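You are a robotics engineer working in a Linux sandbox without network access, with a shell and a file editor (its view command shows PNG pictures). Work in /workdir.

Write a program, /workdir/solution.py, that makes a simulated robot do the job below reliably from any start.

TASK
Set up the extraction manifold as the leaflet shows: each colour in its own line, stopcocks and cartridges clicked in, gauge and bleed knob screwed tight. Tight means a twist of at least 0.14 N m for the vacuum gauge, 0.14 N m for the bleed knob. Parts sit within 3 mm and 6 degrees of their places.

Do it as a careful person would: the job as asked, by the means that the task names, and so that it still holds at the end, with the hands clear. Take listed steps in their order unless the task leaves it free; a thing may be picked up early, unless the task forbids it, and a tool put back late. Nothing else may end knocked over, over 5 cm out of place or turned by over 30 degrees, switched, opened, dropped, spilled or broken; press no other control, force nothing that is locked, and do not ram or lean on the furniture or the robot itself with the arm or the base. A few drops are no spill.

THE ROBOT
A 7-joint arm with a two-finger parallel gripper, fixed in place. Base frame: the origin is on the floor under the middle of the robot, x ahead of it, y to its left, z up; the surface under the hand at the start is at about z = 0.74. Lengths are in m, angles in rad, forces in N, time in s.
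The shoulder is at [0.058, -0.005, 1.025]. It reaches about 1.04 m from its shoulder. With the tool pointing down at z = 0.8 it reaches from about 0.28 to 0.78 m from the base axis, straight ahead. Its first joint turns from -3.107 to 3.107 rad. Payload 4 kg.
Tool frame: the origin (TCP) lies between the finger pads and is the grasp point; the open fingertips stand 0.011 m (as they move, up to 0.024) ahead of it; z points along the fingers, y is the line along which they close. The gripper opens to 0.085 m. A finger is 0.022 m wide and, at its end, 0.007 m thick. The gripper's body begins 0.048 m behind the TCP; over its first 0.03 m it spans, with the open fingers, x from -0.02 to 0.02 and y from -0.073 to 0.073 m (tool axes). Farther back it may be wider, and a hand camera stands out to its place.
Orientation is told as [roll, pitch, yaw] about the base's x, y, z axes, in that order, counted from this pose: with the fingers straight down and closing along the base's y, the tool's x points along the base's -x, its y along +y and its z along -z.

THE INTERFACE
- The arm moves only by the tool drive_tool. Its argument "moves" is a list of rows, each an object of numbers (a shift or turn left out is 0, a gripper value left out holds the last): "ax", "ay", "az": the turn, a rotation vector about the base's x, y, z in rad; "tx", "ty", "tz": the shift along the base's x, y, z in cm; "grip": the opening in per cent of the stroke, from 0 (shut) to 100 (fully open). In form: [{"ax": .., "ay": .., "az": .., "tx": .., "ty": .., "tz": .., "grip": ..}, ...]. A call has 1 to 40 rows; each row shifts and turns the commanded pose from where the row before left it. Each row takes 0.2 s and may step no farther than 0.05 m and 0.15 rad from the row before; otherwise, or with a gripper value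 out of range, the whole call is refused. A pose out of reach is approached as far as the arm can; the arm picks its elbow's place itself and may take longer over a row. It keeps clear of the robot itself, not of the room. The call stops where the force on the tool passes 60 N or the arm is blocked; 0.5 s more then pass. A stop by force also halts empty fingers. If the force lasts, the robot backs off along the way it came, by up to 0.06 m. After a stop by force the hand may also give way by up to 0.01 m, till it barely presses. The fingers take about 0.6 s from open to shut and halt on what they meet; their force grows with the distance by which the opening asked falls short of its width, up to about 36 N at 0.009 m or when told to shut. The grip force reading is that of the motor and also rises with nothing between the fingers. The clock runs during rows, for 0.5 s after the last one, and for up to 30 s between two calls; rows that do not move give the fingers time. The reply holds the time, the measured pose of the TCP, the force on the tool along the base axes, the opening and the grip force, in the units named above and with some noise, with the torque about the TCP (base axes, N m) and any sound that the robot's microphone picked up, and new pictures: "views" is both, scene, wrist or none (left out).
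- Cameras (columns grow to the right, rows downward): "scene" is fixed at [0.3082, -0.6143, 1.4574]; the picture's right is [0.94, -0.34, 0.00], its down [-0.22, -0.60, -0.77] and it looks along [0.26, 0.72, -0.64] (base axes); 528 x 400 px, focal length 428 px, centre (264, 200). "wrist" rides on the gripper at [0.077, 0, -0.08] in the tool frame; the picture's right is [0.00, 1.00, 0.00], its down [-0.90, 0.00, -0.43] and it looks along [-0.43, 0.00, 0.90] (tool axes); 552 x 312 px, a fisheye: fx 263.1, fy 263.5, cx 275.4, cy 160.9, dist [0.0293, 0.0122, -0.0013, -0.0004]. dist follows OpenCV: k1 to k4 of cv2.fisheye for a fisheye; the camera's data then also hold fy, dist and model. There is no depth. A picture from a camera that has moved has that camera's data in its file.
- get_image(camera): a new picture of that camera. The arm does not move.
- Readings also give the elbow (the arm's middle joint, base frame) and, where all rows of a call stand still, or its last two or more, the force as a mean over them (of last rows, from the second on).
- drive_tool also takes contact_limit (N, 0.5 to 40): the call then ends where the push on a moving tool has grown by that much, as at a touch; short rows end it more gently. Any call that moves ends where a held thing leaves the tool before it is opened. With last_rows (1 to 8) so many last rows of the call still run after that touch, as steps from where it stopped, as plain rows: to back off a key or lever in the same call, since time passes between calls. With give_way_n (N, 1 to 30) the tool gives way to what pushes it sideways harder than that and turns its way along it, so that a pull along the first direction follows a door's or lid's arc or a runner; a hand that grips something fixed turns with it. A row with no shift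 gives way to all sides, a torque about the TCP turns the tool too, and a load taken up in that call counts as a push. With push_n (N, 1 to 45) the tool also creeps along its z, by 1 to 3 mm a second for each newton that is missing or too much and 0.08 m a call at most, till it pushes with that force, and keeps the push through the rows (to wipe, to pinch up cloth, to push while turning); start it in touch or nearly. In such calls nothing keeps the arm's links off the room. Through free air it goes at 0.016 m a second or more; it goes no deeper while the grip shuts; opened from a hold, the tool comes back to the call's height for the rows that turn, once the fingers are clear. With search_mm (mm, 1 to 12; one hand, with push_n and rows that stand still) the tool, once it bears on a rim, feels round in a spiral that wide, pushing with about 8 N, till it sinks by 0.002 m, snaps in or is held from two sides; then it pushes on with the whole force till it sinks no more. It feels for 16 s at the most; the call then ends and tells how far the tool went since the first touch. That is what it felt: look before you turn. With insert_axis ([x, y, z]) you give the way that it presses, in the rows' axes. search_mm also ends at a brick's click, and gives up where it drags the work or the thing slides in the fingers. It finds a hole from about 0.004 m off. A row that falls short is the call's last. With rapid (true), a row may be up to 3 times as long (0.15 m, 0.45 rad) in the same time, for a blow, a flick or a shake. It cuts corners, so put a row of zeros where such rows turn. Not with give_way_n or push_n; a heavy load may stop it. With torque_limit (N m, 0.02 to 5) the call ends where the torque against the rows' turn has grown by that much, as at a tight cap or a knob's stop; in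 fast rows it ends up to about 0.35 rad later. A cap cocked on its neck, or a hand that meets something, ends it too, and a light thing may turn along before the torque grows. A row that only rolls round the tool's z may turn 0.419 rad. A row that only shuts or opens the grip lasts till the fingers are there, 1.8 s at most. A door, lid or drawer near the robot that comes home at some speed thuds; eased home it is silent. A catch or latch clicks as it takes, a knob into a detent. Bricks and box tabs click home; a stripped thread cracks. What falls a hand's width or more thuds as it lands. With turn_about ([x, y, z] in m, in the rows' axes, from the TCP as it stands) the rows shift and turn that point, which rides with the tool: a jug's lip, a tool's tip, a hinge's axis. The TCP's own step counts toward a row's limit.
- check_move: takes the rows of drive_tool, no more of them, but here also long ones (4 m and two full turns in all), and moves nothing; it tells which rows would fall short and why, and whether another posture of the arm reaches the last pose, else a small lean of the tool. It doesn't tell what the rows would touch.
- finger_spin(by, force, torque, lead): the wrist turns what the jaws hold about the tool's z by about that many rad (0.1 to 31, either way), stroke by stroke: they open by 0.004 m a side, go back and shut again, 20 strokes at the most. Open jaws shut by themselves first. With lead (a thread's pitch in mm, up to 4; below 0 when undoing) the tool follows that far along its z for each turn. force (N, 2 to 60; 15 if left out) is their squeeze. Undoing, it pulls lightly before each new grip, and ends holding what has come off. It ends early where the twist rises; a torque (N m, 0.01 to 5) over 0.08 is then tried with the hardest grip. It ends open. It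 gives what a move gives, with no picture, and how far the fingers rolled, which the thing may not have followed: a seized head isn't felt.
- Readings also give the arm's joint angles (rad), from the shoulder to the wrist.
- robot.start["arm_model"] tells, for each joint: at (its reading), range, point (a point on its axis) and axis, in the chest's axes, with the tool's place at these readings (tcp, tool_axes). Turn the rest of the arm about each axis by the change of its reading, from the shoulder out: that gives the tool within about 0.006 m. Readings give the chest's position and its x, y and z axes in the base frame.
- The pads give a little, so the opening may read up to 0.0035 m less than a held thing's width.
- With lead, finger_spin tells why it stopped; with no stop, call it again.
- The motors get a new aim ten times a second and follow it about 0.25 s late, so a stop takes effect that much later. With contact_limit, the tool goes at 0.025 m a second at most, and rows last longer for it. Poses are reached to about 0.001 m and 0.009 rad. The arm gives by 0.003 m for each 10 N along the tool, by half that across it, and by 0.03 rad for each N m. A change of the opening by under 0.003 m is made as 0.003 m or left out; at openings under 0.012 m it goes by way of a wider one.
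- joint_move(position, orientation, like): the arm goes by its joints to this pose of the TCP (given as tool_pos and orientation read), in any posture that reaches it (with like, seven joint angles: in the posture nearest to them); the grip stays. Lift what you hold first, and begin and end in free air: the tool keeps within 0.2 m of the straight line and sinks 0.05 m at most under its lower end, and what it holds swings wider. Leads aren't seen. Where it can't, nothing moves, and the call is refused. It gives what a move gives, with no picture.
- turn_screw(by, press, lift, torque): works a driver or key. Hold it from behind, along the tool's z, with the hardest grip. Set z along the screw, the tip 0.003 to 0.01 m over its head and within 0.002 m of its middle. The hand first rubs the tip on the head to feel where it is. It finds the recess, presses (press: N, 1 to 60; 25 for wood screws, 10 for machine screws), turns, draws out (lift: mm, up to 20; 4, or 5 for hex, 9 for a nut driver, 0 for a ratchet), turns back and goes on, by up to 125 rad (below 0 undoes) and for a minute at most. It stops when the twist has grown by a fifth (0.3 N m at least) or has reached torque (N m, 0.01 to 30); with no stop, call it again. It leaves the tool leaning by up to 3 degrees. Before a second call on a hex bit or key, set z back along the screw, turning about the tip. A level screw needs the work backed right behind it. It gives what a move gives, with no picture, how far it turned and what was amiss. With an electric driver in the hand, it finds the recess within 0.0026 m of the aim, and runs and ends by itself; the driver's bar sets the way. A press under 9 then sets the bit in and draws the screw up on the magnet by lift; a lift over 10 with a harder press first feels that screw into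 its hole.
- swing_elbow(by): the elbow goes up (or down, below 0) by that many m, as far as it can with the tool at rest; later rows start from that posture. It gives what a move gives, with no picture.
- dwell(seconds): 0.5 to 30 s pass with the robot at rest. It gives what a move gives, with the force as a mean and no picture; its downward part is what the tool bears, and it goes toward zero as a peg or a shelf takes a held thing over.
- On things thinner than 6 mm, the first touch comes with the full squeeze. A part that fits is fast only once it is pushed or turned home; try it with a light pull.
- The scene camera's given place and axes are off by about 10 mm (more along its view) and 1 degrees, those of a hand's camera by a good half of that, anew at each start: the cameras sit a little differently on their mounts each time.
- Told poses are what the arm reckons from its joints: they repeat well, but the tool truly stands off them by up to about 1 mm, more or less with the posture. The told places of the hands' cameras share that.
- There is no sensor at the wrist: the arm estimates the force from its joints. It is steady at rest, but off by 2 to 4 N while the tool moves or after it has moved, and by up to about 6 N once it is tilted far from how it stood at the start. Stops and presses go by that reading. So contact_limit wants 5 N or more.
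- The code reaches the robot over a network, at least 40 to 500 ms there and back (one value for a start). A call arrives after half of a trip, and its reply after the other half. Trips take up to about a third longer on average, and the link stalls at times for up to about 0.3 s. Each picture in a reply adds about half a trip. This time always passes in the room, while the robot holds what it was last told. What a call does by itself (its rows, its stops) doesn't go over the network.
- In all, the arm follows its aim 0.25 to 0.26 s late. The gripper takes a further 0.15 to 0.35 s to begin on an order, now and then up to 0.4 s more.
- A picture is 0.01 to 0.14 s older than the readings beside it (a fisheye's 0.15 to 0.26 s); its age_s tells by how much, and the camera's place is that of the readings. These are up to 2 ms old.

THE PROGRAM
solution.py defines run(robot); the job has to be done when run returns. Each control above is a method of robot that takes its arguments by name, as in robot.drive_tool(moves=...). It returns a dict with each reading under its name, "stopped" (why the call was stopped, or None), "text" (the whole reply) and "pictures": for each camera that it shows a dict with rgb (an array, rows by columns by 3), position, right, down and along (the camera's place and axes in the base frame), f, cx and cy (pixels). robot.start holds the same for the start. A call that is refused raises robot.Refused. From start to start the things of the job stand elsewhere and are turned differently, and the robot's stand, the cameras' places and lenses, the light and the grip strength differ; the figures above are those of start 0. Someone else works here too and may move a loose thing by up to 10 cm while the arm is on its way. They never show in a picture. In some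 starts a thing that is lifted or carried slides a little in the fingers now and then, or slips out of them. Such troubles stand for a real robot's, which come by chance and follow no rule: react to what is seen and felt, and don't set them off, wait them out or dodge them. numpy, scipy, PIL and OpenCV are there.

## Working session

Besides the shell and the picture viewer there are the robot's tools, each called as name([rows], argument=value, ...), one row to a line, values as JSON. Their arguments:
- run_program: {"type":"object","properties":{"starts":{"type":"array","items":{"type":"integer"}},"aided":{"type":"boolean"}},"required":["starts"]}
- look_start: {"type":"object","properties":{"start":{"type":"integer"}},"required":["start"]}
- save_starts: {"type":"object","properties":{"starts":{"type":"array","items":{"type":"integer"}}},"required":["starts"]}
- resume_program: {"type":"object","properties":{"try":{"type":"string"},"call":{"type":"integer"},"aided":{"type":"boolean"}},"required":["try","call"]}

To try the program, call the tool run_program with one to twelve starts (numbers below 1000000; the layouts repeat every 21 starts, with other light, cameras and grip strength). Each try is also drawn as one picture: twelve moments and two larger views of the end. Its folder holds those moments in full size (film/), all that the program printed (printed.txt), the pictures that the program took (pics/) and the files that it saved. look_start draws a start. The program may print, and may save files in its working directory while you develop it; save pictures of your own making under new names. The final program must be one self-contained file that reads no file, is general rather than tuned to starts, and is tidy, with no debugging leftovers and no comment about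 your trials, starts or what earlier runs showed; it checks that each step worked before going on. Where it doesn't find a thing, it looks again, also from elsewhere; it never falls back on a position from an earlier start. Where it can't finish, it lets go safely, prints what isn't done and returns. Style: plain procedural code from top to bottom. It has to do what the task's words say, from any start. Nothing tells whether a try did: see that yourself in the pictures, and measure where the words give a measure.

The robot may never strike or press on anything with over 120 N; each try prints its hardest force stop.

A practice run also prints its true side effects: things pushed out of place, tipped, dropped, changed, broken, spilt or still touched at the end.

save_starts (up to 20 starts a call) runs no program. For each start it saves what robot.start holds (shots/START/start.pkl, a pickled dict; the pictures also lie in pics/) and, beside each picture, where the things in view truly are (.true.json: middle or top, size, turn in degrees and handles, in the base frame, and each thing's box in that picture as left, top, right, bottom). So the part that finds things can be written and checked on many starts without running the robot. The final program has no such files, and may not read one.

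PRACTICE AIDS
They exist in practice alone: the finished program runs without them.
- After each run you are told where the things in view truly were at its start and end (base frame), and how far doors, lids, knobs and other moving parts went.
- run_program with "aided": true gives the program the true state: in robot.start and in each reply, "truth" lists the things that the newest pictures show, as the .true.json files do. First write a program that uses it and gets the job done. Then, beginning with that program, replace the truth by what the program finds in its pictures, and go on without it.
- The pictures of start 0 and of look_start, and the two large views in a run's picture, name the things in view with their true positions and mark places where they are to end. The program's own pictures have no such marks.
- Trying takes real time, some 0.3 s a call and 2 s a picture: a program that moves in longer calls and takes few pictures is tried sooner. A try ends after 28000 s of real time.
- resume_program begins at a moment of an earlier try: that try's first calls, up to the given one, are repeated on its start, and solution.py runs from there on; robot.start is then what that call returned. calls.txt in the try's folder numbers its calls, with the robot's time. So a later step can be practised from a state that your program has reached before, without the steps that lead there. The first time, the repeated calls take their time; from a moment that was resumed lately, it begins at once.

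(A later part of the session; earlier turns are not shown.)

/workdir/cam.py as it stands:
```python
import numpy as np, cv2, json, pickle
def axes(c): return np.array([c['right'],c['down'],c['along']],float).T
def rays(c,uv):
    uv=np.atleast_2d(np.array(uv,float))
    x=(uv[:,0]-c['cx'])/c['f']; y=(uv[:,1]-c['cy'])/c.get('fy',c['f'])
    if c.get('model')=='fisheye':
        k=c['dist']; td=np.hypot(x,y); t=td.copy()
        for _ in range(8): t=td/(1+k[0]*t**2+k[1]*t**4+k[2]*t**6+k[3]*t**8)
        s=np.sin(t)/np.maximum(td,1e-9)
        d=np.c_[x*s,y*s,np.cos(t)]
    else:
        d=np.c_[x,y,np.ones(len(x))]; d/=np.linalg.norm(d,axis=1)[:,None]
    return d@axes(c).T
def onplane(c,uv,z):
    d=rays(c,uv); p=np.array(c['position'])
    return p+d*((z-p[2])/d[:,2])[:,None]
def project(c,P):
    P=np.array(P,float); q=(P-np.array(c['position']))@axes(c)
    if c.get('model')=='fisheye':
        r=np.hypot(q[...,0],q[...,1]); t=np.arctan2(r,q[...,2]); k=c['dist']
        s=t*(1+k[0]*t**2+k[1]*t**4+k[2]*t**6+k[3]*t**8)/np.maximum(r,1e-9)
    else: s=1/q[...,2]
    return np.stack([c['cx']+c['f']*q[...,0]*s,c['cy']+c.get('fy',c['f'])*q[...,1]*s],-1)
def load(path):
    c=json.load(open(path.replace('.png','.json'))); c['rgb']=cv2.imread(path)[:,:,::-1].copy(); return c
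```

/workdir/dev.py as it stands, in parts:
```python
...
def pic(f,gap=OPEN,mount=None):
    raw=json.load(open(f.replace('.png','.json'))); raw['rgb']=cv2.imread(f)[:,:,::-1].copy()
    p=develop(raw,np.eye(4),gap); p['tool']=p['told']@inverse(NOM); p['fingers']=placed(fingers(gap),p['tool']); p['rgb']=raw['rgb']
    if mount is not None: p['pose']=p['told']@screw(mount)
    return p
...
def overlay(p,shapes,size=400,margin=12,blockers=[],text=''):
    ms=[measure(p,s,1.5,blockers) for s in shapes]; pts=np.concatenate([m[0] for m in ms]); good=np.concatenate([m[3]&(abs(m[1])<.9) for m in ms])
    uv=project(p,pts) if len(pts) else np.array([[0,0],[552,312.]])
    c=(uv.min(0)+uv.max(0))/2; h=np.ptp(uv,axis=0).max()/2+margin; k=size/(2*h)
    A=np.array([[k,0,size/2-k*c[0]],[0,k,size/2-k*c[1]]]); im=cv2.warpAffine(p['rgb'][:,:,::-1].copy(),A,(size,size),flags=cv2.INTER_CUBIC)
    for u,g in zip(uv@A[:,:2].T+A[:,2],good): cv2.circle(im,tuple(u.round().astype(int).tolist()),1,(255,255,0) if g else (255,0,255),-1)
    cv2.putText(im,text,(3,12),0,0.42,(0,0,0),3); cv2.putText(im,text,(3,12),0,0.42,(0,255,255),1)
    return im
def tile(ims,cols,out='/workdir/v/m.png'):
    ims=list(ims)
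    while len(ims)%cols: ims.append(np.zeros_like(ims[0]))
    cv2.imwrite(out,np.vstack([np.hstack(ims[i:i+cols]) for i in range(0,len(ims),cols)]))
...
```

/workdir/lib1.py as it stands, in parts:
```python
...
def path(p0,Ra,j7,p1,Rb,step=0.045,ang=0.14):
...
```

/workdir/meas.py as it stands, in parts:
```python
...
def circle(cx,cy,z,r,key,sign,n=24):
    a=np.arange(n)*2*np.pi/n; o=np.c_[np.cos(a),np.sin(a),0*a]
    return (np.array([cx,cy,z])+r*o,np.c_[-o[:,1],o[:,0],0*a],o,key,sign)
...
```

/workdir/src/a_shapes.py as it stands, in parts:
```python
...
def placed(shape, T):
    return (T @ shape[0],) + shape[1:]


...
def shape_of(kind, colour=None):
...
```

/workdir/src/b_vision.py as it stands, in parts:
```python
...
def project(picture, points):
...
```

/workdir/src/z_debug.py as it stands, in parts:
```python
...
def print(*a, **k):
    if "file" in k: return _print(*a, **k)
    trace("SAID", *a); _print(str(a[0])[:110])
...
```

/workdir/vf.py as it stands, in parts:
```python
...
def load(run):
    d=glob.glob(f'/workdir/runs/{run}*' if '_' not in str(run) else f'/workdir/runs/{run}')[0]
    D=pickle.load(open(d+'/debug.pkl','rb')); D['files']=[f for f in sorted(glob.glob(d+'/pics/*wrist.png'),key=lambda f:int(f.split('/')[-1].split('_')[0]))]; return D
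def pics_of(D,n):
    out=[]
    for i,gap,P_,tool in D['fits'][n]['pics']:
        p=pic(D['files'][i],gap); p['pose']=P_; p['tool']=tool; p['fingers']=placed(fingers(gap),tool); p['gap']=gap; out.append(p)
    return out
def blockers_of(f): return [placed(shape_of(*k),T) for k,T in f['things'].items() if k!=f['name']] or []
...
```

View /workdir/runs/024_start1/film.png

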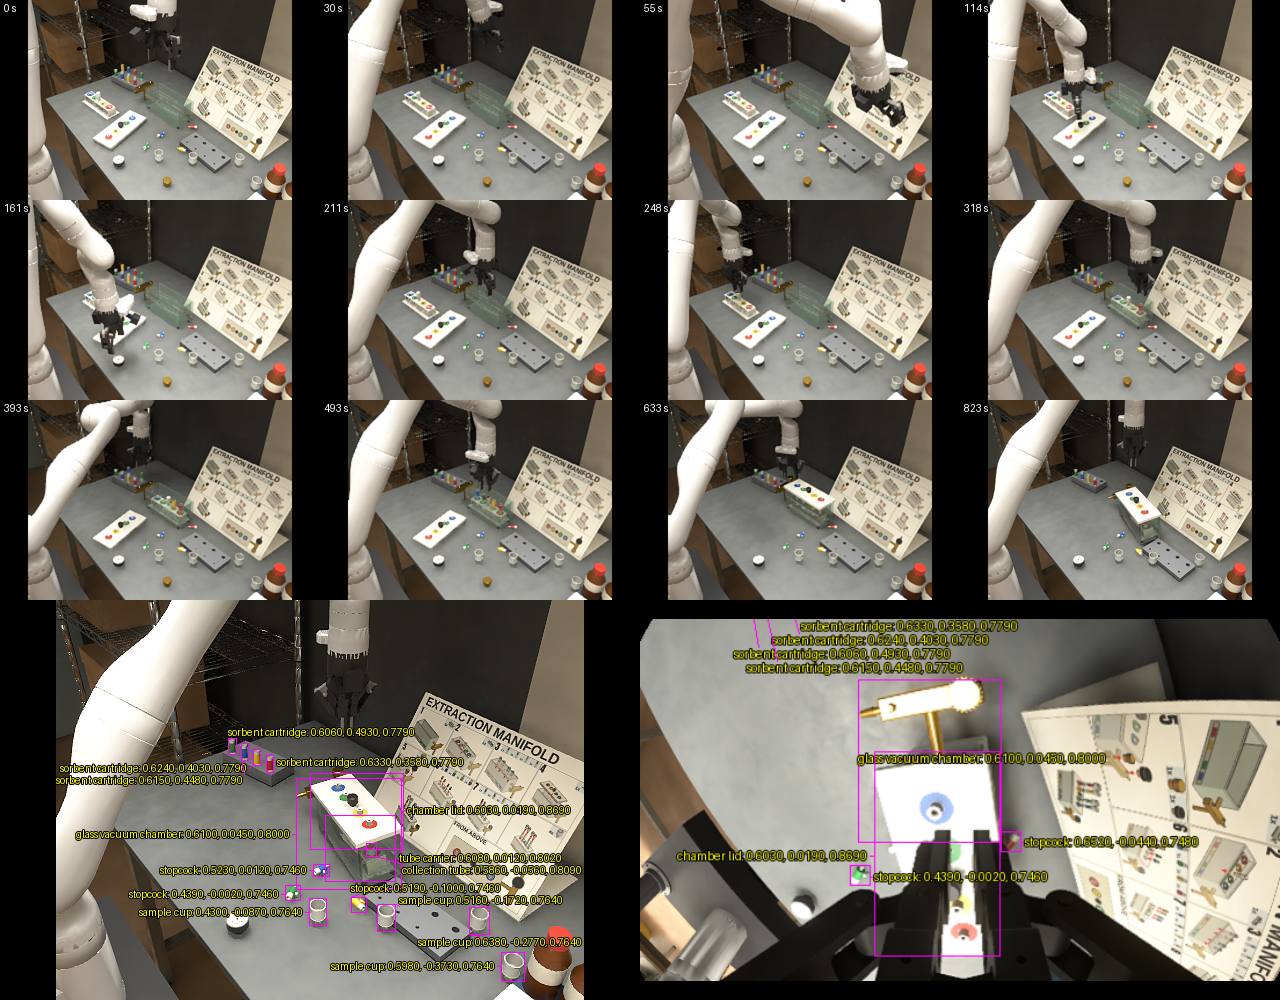

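```bash
cd /workdir && python3 lg.py 024_start2 335 470 | cut -c1-130 | head -64; echo; python3 lg.py 024_start4 276 400 | cut -c1-130
```

```text
336 grasp bleed knob gap 0.0268 force 34.500 off [-0.33  0.31 -0.09]
340 recheck #115 chamber 0.49 d 0.6,-0.4,0.0 r 0.0,0.0,0.0 T:2.6,-0.9,0.0 0.3deg
340 hold #116 bleed knob 0.48 d -1.4,-1.1,-2.5 r 0.0,0.2,-0.0
342 recheck #117 chamber 0.51 d 0.2,0.4,0.0 r 0.0,0.0,-0.0 T:2.8,-0.6,0.0 0.3deg
342 hold #118 bleed knob 0.29 d -0.8,0.7,-1.0 r 0.0,0.2,0.0
344 seat bleed knob left -3.3 F [-0.2, -0.4, 2.3] touch
345 spin [0.5914, -0.0212, 0.8634] [-0.7, 0.2, 0.5] 0.040 12.008
346 spin [0.5921, -0.0209, 0.8621] [-0.6, -0.4, -0.6] 0.040 12.008
347 spin [0.5917, -0.0208, 0.8617] [0.0, 0.9, -0.4] 0.040 12.008
348 spin [0.5912, -0.0213, 0.8614] [0.0, 1.2, 0.5] 0.040 1.169 the twist at the wrist rose to the torque asked for
354 recheck #119 chamber 0.53 d -0.1,-0.3,0.0 r 0.0,0.0,0.2 T:1.7,-0.9,0.0 -0.6deg
354 sits #120 bleed knob 0.67 d -0.5,-0.2,-0.2 r 0.0,0.0,-0.0
354 STEP gauge
359 confirm #121 gauge 0.44 d 0.0,0.1,0.0 r 0.0,0.0,0.0
359 confirm #122 gauge 0.48 d -0.1,-0.0,0.0 r 0.0,0.0,0.0
359 grip ('gauge',) (11, False) 0.479
362 confirm #123 gauge 0.45 d -0.3,-0.3,0.0 r 0.0,0.0,0.0
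362 confirm #124 gauge 0.47 d 0.2,0.2,0.0 r 0.0,0.0,0.0
366 grasp gauge gap 0.0395 force 34.700 off [ 0.33  0.07 -0.28]
370 recheck #125 chamber 0.47 d -0.1,-0.1,0.0 r 0.0,0.0,-0.0 T:1.6,-1.0,0.0 -0.6deg
370 hold #126 gauge 0.51 d -1.2,1.2,-3.7 r -0.8,-0.8,-0.0
372 recheck #127 chamber 0.50 d 0.0,-0.1,0.0 r 0.0,0.0,0.0 T:1.6,-1.1,0.0 -0.6deg
372 hold #128 gauge 0.50 d 0.0,-0.3,-0.2 r -0.6,-0.6,-0.0
374 seat gauge left 0.6 F [-1.2, 2.1, 1.8] touch
375 spin [0.6607, -0.0226, 0.864] [-0.9, -1.1, 0.5] 0.059 12.008
376 spin [0.6606, -0.0223, 0.8628] [-0.1, 0.6, -0.5] 0.059 8.587 the twist at the wrist rose to the torque asked for
380 recheck #129 chamber 0.32 d 1.0,0.3,0.0 r 0.0,0.0,0.2 T:2.7,-0.8,0.0 -0.4deg
380 sits #130 gauge 0.41 d -1.4,-0.0,1.7 r -0.0,0.0,0.0
380 STEP stopcock0
386 confirm #131 stopcock0 0.80 d 0.1,0.1,0.6 r -1.8,-4.7,0.7 T:2.8,-0.1,4.4 -0.1deg tilt90
386 confirm #132 stopcock0 0.76 d 0.1,0.2,-0.6 r 8.2,-94.9,-0.6 T:0.4,-0.1,-0.2 0.3deg tilt90
386 grip ('stopcock', 0) (2, True) -3.127
391 confirm #133 stopcock0 0.74 d 0.2,-0.2,0.1 r -0.6,-0.0,0.2 T:0.6,-0.3,-0.3 0.4deg tilt90
391 confirm #134 stopcock0 0.79 d -0.1,0.2,-0.4 r 0.8,-0.3,-0.1 T:0.5,-0.1,-0.5 0.3deg tilt90
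395 grasp stopcock0 gap 0.0117 force 17.800 off [-0.3   0.14 -0.4 ]
406 confirm #135 stopcock0 0.58 d 2.8,-0.4,0.3 r -0.5,-1.8,-0.5 T:0.4,-0.6,-0.9 -0.3deg tilt90
406 confirm #136 stopcock0 0.71 d -0.0,0.1,0.0 r -1.5,-1.1,-0.2 T:0.3,-0.4,-0.8 -0.5deg tilt90
406 grip ('stopcock', 0) (0, False) -0.773
411 confirm #137 stopcock0 0.75 d 0.2,0.9,0.7 r 0.5,0.5,0.2 T:0.5,0.4,-0.1 -0.4deg tilt90
411 confirm #138 stopcock0 0.67 d 0.1,-0.8,0.3 r 89.5,39.6,1.0 T:-1.3,4.1,-2.4 -0.5deg tilt90
415 grasp stopcock0 gap 0.0112 force 35.300 off [-0.44  0.09  0.69]
417 REFUSED [ 0.52 -0.15  0.99] [-0.71  0.3   0.05  2.02  2.03 -0.83 -1.17] [0.62 0.19 0.99] [ 0.02  0.46  0.    1.79 -1.14  0.71 
421 recheck #139 lid 0.52 d -2.2,0.8,0.0 r 0.0,0.0,-0.0 T:-0.4,-0.1,0.5 0.5deg
421 hold #140 stopcock0 0.46 d 0.9,-0.1,-1.5 r -0.6,0.4,-0.5 T:5.5,0.3,-1.6 -95.2deg tilt3
423 recheck #141 lid 0.52 d -0.2,-0.1,0.0 r 0.0,-0.0,-0.1 T:-0.6,-0.1,0.5 0.5deg
423 hold #142 stopcock0 0.45 d 1.1,1.0,-0.1 r 0.2,-0.2,0.5 T:6.3,1.1,-1.3 -94.5deg tilt3
425 seat stopcock0 left -1.3 F [-1.6, 3.7, 3.7] touch
431 recheck #143 lid 0.65 d 0.0,-1.6,0.0 r -0.0,-0.0,0.2 T:0.4,-0.7,0.5 -0.4deg
431 confirm #144 stopcock0 0.29 d 0.8,0.0,-0.6 r 0.9,-1.9,7.2 T:6.0,-0.7,-2.3 -87.0deg
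431 handle #145 stopcock0 1.00 d 0.9,0.2,-1.9 r 1.7,-1.4,-53.9 T:1.2,0.1,-2.5 1.7deg
444 recheck #146 lid 0.72 d 0.2,-0.0,0.0 r -0.0,-0.0,-0.0 T:0.6,-0.8,0.5 -0.4deg
444 confirm #147 stopcock0 0.17 d 0.4,-0.5,-1.8 r 0.2,-0.8,0.6 T:0.8,-0.0,-1.3 1.0deg
444 TROUBLE ('stopcock', 0) it didn't stay in its port
450 confirm #148 stopcock0 0.18 d 1.5,-0.8,-0.6 r -2.1,-1.8,1.9 T:1.5,0.3,-0.1 2.3deg
456 seek #149 chamber 0.64 d 0.4,-0.3,0.0 r 0.0,0.0,-0.0 at 0.631 0.137 0.740 -90 T:3.1,-1.1,0.0 -0.4deg
460 confirm #150 stopcock0 0.17 d 0.4,-0.8,-0.3 r -2.3,0.2,5.7 T:1.5,-0.1,0.3 6.0deg

276 recheck #109 chamber 0.53 d 0.7,-0.2,0.0 r 0.0,0.0,0.1 T:0.7,0.6,0.0 -0.6deg
276 sits #110 gauge 0.46 d 0.1,-0.3,2.3 r 0.0,-0.1,-0.0
276 STEP stopcock0
280 confirm #111 stopcock0 0.78 d 0.2,-0.8,-0.6 r 1.5,-5.1,1.3 T:0.1,0.4,0.4 1.0deg tilt90
280 confirm #112 stopcock0 0.73 d -0.0,-0.0,-0.3 r -4.5,6.5,-0.2 T:-0.1,0.3,-0.2 1.0deg tilt90
280 grip ('stopcock', 0) (2, True) -2.756
283 confirm #113 stopcock0 0.75 d 0.1,0.6,0.2 r 0.1,1.5,-0.5 T:-0.1,0.8,-0.3 0.5deg tilt90
283 confirm #114 stopcock0 0.74 d 0.0,-0.3,-0.0 r 0.7,-0.5,0.0 T:-0.1,0.5,-0.4 0.5deg tilt90
287 grasp stopcock0 gap 0.0116 force 16.100 off [ 0.02  0.92 -0.5 ]
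296 confirm #115 stopcock0 0.64 d 4.4,-0.8,0.7 r 1.3,-0.5,-1.4 T:0.2,-0.1,-0.2 -0.5deg tilt90
296 confirm #116 stopcock0 0.77 d -0.1,0.0,0.3 r -2.0,-1.4,-0.2 T:0.1,-0.0,-0.1 -0.7deg tilt90
296 grip ('stopcock', 0) (0, False) -0.731
301 confirm #117 stopcock0 0.74 d 0.4,0.1,-0.3 r 2.5,1.7,1.0 T:0.5,-0.1,-0.2 0.3deg tilt90
301 confirm #118 stopcock0 0.78 d -0.2,-0.1,0.3 r -1.6,-1.0,-0.6 T:0.3,-0.0,-0.1 -0.3deg tilt90
305 grasp stopcock0 gap 0.0113 force 30.100 off [-0.29 -0.1   0.19]
310 recheck #119 lid 0.62 d -0.5,0.6,0.0 r 0.0,0.0,0.1 T:0.8,1.1,0.5 -0.5deg
310 hold #120 stopcock0 0.47 d 0.5,-0.3,-0.2 r -0.2,0.1,-4.1 T:0.1,0.4,-0.2 -1.7deg tilt1
312 recheck #121 lid 0.63 d -0.1,0.3,0.0 r -0.0,-0.0,0.1 T:0.7,1.3,0.5 -0.5deg
312 hold #122 stopcock0 0.51 d -0.3,0.1,-0.3 r 0.4,-0.2,1.4 T:-0.8,1.1,-0.3 -0.3deg tilt1
314 seat stopcock0 left -0.3 F [0.6, 0.4, 0.6] touch
320 recheck #123 lid 0.80 d -0.3,-0.6,0.0 r 0.0,0.0,0.0 T:-0.7,0.7,0.5 0.6deg
320 confirm #124 stopcock0 0.58 d 0.0,0.2,-0.3 r 0.3,0.3,-0.8 T:-0.4,0.7,-0.9 0.0deg
320 handle #125 stopcock0 1.00 d -0.1,0.1,-0.5 r 0.4,0.5,-62.5 T:-0.4,0.7,-0.9 1.1deg
332 recheck #126 lid 0.78 d -0.4,-0.4,0.0 r -0.0,0.0,-0.0 T:-1.0,0.3,0.5 0.5deg
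332 confirm #127 stopcock0 0.48 d 0.5,-0.7,-0.4 r -0.2,-0.2,-0.2 T:-0.3,-0.1,-0.5 -0.1deg
332 handle #128 stopcock0 1.00 d 0.8,-0.3,0.0 r -0.6,0.1,-1.2 T:-0.3,-0.1,-0.5 -0.7deg
339 HEARD ['heard: snap']
339 push [0.6321, 0.2469, 0.9109] [-0.9, 1.6, 1.3] 0.011  stopped in row 18: the force on the tool changed by as much
343 recheck #129 lid 0.81 d 0.0,-0.7,0.0 r 0.0,0.0,0.1 T:-0.0,0.6,0.5 -0.4deg
343 sits #130 stopcock0 0.70 d -0.0,-0.2,-0.8 r -0.0,0.1,0.4 T:-0.2,0.1,-0.4 -0.0deg
343 STEP stopcock1
348 confirm #131 stopcock1 0.80 d 0.3,0.3,-0.0 r -2.0,4.0,-0.2 T:0.1,0.4,0.1 -0.6deg tilt90
348 confirm #132 stopcock1 0.78 d -0.1,-0.2,-0.1 r -2.4,6.8,-0.0 T:-0.2,0.1,-0.6 -0.6deg tilt90
348 grip ('stopcock', 1) (3, True) -2.721
351 confirm #133 stopcock1 0.64 d 0.1,0.1,-0.3 r 0.6,-3.2,0.4 T:0.1,0.3,-0.5 -0.2deg tilt90
351 confirm #134 stopcock1 0.76 d -0.1,-0.1,-0.2 r 0.3,-1.1,-0.4 T:-0.1,0.2,-0.6 -0.6deg tilt90
355 grasp stopcock1 gap 0.0113 force 16.400 off [-0.61  0.29  0.2 ]
366 confirm #135 stopcock1 0.68 d 2.1,0.9,-0.2 r 1.2,0.7,1.1 T:0.2,0.4,-1.0 -0.0deg tilt90
366 confirm #136 stopcock1 0.77 d -0.1,0.3,0.5 r -3.8,-2.1,-0.1 T:0.2,0.7,-0.6 -0.2deg tilt90
366 grip ('stopcock', 1) (0, False) -0.919
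369 confirm #137 stopcock1 0.76 d 0.8,-0.2,1.0 r -121.2,-33.5,-0.4 T:-0.2,4.7,4.3 0.6deg tilt90
369 confirm #138 stopcock1 0.78 d -0.5,0.0,0.1 r 124.8,34.0,1.2 T:0.5,0.6,0.1 -0.2deg tilt90
373 grasp stopcock1 gap 0.0113 force 29.000 off [-0.05  0.02 -0.71]
377 recheck #139 lid 0.67 d -0.2,1.1,0.0 r -0.0,0.0,-0.0 T:-0.2,1.7,0.5 -0.5deg
377 hold #140 stopcock1 0.53 d -0.2,1.2,-1.2 r 0.1,0.0,-3.6 T:-0.7,1.8,-0.3 0.1deg tilt3
379 recheck #141 lid 0.62 d 0.1,-0.1,0.0 r 0.0,-0.0,0.0 T:-0.2,1.7,0.5 -0.4deg
379 hold #142 stopcock1 0.57 d -0.1,0.6,-0.3 r 0.3,0.1,-0.4 T:-0.4,2.4,-0.0 -0.3deg tilt3
381 seat stopcock1 left -0.5 F [-2.7, 2.5, 2.1] touch
389 recheck #143 lid 0.82 d 0.0,-0.7,0.0 r 0.0,0.0,-0.0 T:-1.1,1.0,0.5 -0.5deg
389 confirm #144 stopcock1 0.55 d 0.4,-1.4,0.1 r -0.9,-0.4,2.0 T:-0.8,0.8,-0.9 1.7deg
389 handle #145 stopcock1 1.00 d 0.8,-0.5,-0.4 r -0.5,-0.7,-16.9 T:-0.8,0.8,-0.9 1.6deg
400 recheck #146 lid 0.83 d 0.3,-0.1,0.0 r -0.0,0.0,-0.1 T:-0.8,0.8,0.5 0.5deg
400 confirm #147 stopcock1 0.22 d -0.2,0.1,-0.2 r 0.5,0.0,-0.2 T:-0.3,-0.2,-0.1 -0.6deg
400 TROUBLE ('stopcock', 1) it didn't stay in its port
```

```bash
cd /workdir && python3 - <<'E'
import sys; sys.path.insert(0,'/workdir')
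from vf import *
ims=[]
for r,ns in (('024_start4',((147,0),(147,1),(144,0),(148,0),(127,0))),('024_start2',((144,0),(147,0),(147,1),(140,0),(138,0))),('024_start1',((100,0),(102,0),(103,0),(98,0),(104,0)))):
    D=load(r)
    for n,k in ns:
        f=D['fits'][n]; p=pics_of(D,n)[k]
        ims.append(overlay(p,[placed(shape_of(*f['name']),f['T'])],270,16,blockers_of(f),'%s %s %s %.2f'%(r[-1],n,f['tag'],f['share'])))
tile(ims,5)
E
```

```text
(no output)
```

View /workdir/v/m.png

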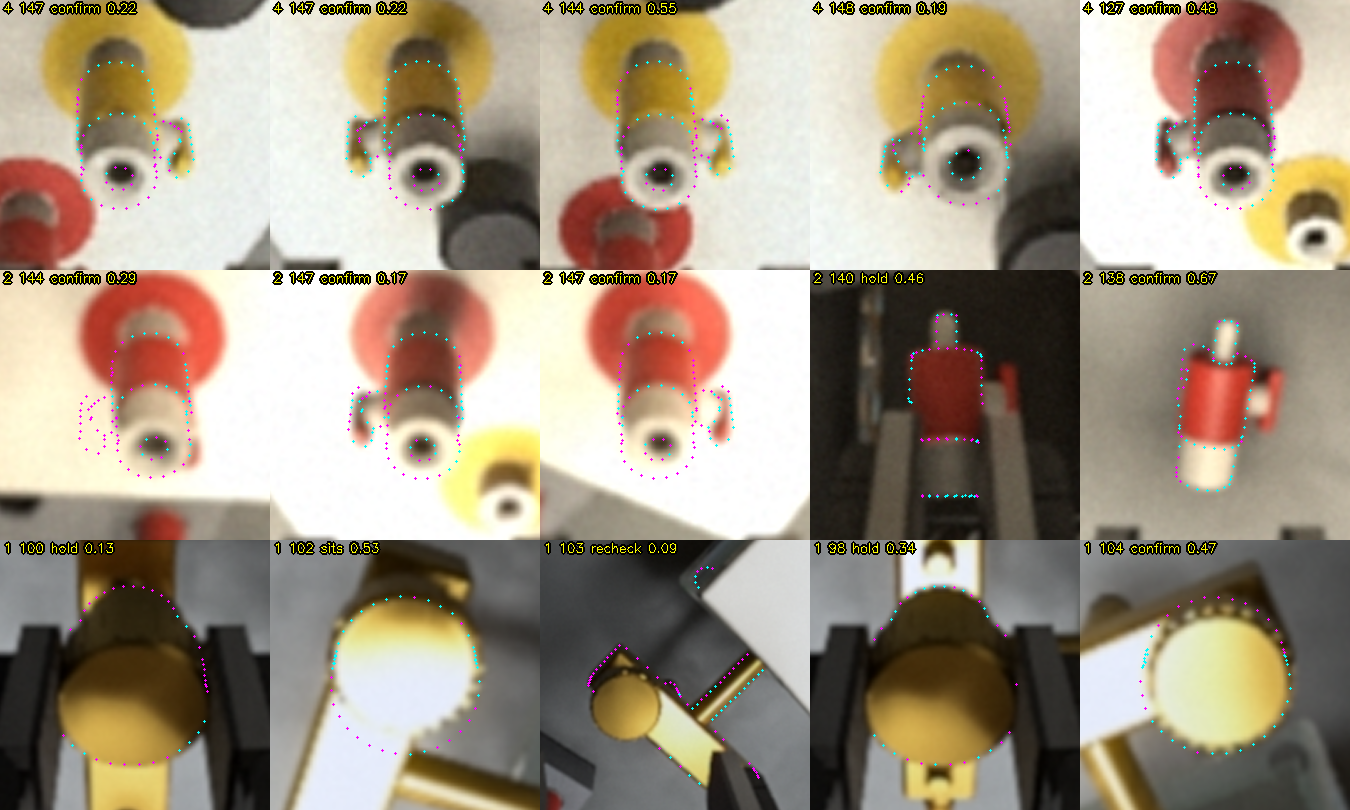

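```bash
cd /workdir && python3 lg.py 024_start2 42 156 'cup|HEARD|STOP|ROUTE' | cut -c1-140; python3 lg.py 024_start2 156 800 'HEARD|STOP|ROUTE|cup' | cut -c1-140 | head
```

```text
50 seek #27 cup0 0.50  at 0.710 -0.341 0.740 0 T:-0.6,0.4,0.0
50 seek #28 cup1 0.44  at 0.432 -0.022 0.740 0 T:0.4,0.4,0.0
54 confirm #29 cup1 0.00 d 0.0,0.0,0.0 r 0.0,0.0,0.0 T:none
60 seek #30 cup1 0.44 d 5.8,-87.3,15.1 r -74.3,69.1,70.6 at 0.438 -0.109 0.755 93 lying T:-0.5,-1.0,-1.0 tilt90
64 confirm #31 cup1 0.47 d 2.3,1.4,-0.0 r 0.0,0.0,3.0 T:0.6,0.3,-1.0 tilt90
64 confirm #32 cup1 0.46 d -0.5,-0.1,0.1 r -1.0,-0.1,-0.7 T:0.4,0.2,-1.3 tilt90
64 seek #33 cup2 0.44  at 0.432 -0.022 0.740 0 T:0.4,0.4,0.0
68 confirm #34 cup2 0.00 d 0.0,0.0,0.0 r 0.0,0.0,0.0 T:none
74 seek #35 cup2 0.15 d 180.7,58.7,14.2 r 66.6,71.0,-66.6 at 0.613 0.037 0.754 -86 lying T:none
78 confirm #36 cup2 0.12 d 5.6,-47.4,0.0 r -0.0,0.0,-165.1 T:none
102 seek #37 cup2 0.41 d -127.9,-306.5,-12.9 r -67.4,-71.8,66.1 at 0.485 -0.269 0.741 0 T:-0.2,-0.4,1.2
106 confirm #38 cup2 0.75 d 1.5,0.2,0.0 r -0.0,0.0,-0.0 T:1.3,-0.1,1.2
106 confirm #39 cup2 0.34 d -0.8,-0.8,0.0 r -0.0,-0.0,-0.0 T:0.5,-1.0,1.2
106 seek #40 cup3 0.44  at 0.432 -0.022 0.740 0 T:0.4,0.4,0.0
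110 confirm #41 cup3 0.00 d 0.0,0.0,0.0 r 0.0,0.0,0.0 T:none
116 seek #42 cup3 0.25 d 132.9,159.2,4.0 r -8.7,64.5,13.6 at 0.565 0.138 0.744 15 lying T:none
121 confirm #43 cup3 0.13 d 35.6,5.3,0.5 r -1.8,-0.5,163.7 T:none
146 seek #44 cup3 0.32 d -23.7,-499.8,-4.0 r 8.7,-64.5,-13.6 at 0.542 -0.362 0.740 0 T:0.6,-0.3,0.0
150 confirm #45 cup3 0.72 d 1.1,-0.3,0.0 r 0.0,0.0,0.0 T:1.7,-0.6,0.0
150 confirm #46 cup3 0.52 d -0.8,-0.2,0.0 r 0.0,0.0,0.0 T:0.9,-0.8,0.0
782 SAID Stopped at: stopcock of the red line: the stopcock of the red line can't be found. Not done: stopcock of the red line, stopcock of 
```

```bash
cd /workdir && sed -n '44,56p' runs/024_start2/calls.txt | cut -c1-210; python3 - <<'E'
import sys; sys.path.insert(0,'/workdir')
from vf import *
D=load('024_start2')
for n in (24,25,29):
    f=D['fits'][n]; print(f['tag'],f['name'],[(i,np.round(t[:3,3],3)) for i,g,P_,t in f['pics']],[(t['name'],t['centre'],t['tilt']) for t in f['truth'] if 'cup' in t['name']][:2])
E
```

```text
44 134.9 s drive_tool
45 141.5 s joint_move
46 142.4 s drive_tool
47 154.2 s joint_move
48 155.0 s drive_tool
49 161.7 s joint_move
50 162.4 s drive_tool
51 173.8 s joint_move
52 174.5 s drive_tool
53 181.5 s joint_move
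54 182.3 s drive_tool
55 184.8 s joint_move
56 185.6 s drive_tool
confirm ('gauge',) [(25, array([ 0.494, -0.131,  0.827]))] [('sample cup', [0.437, -0.084, 0.755], 90), ('sample cup', [0.485, -0.269, 0.764], 0)]
confirm ('gauge',) [(25, array([ 0.494, -0.131,  0.827])), (24, array([ 0.498, -0.115,  0.827]))] [('sample cup', [0.437, -0.084, 0.755], 90), ('sample cup', [0.485, -0.269, 0.764], 0)]
confirm ('cup', 1) [(27, array([ 0.425, -0.029,  0.837]))] [('sample cup', [0.437, -0.084, 0.755], 90), ('sample cup', [0.485, -0.269, 0.764], 0)]
```

```bash
cd /workdir && python3 - <<'E'
import sys; sys.path.insert(0,'/workdir')
from vf import *
D=load('024_start2'); ims=[]
for i in range(15,25):
    p=pic(D['files'][i]); uv=project(p,np.array([[.432,-.022,.764],[.437,-.084,.755]])); im=p['rgb'][:,:,::-1].copy()
    for u,c in zip(uv,((255,0,0),(0,0,255))): cv2.circle(im,tuple(u.astype(int).tolist()),26,c,1)
    cv2.putText(im,'%d %s'%(i,np.round(p['tool'][:3,3],3)),(5,20),0,.7,(0,0,0),2); ims.append(cv2.resize(im,None,fx=.5,fy=.5,interpolation=cv2.INTER_AREA))
tile(ims,5)
E
```

```text
(no output)
```

View /workdir/v/m.png

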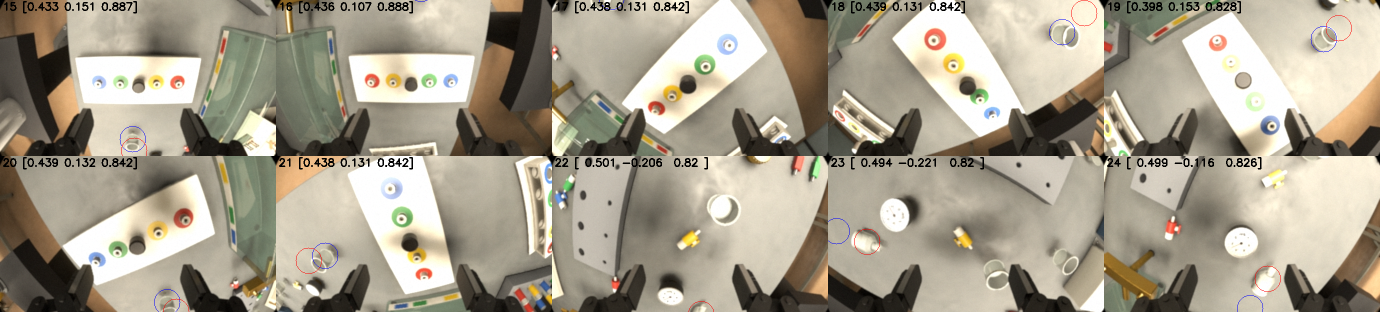

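```bash
cd /workdir && python3 mos.py 0 6 18 3 19 17 && python3 -c "
import cv2; im=cv2.imread('/workdir/v/m.png'); print(im.shape); cv2.imwrite('/workdir/v/m.png',cv2.resize(im,None,fx=.85,fy=.85,interpolation=cv2.INTER_AREA))"
```

```text
(752, 1875, 3)
```

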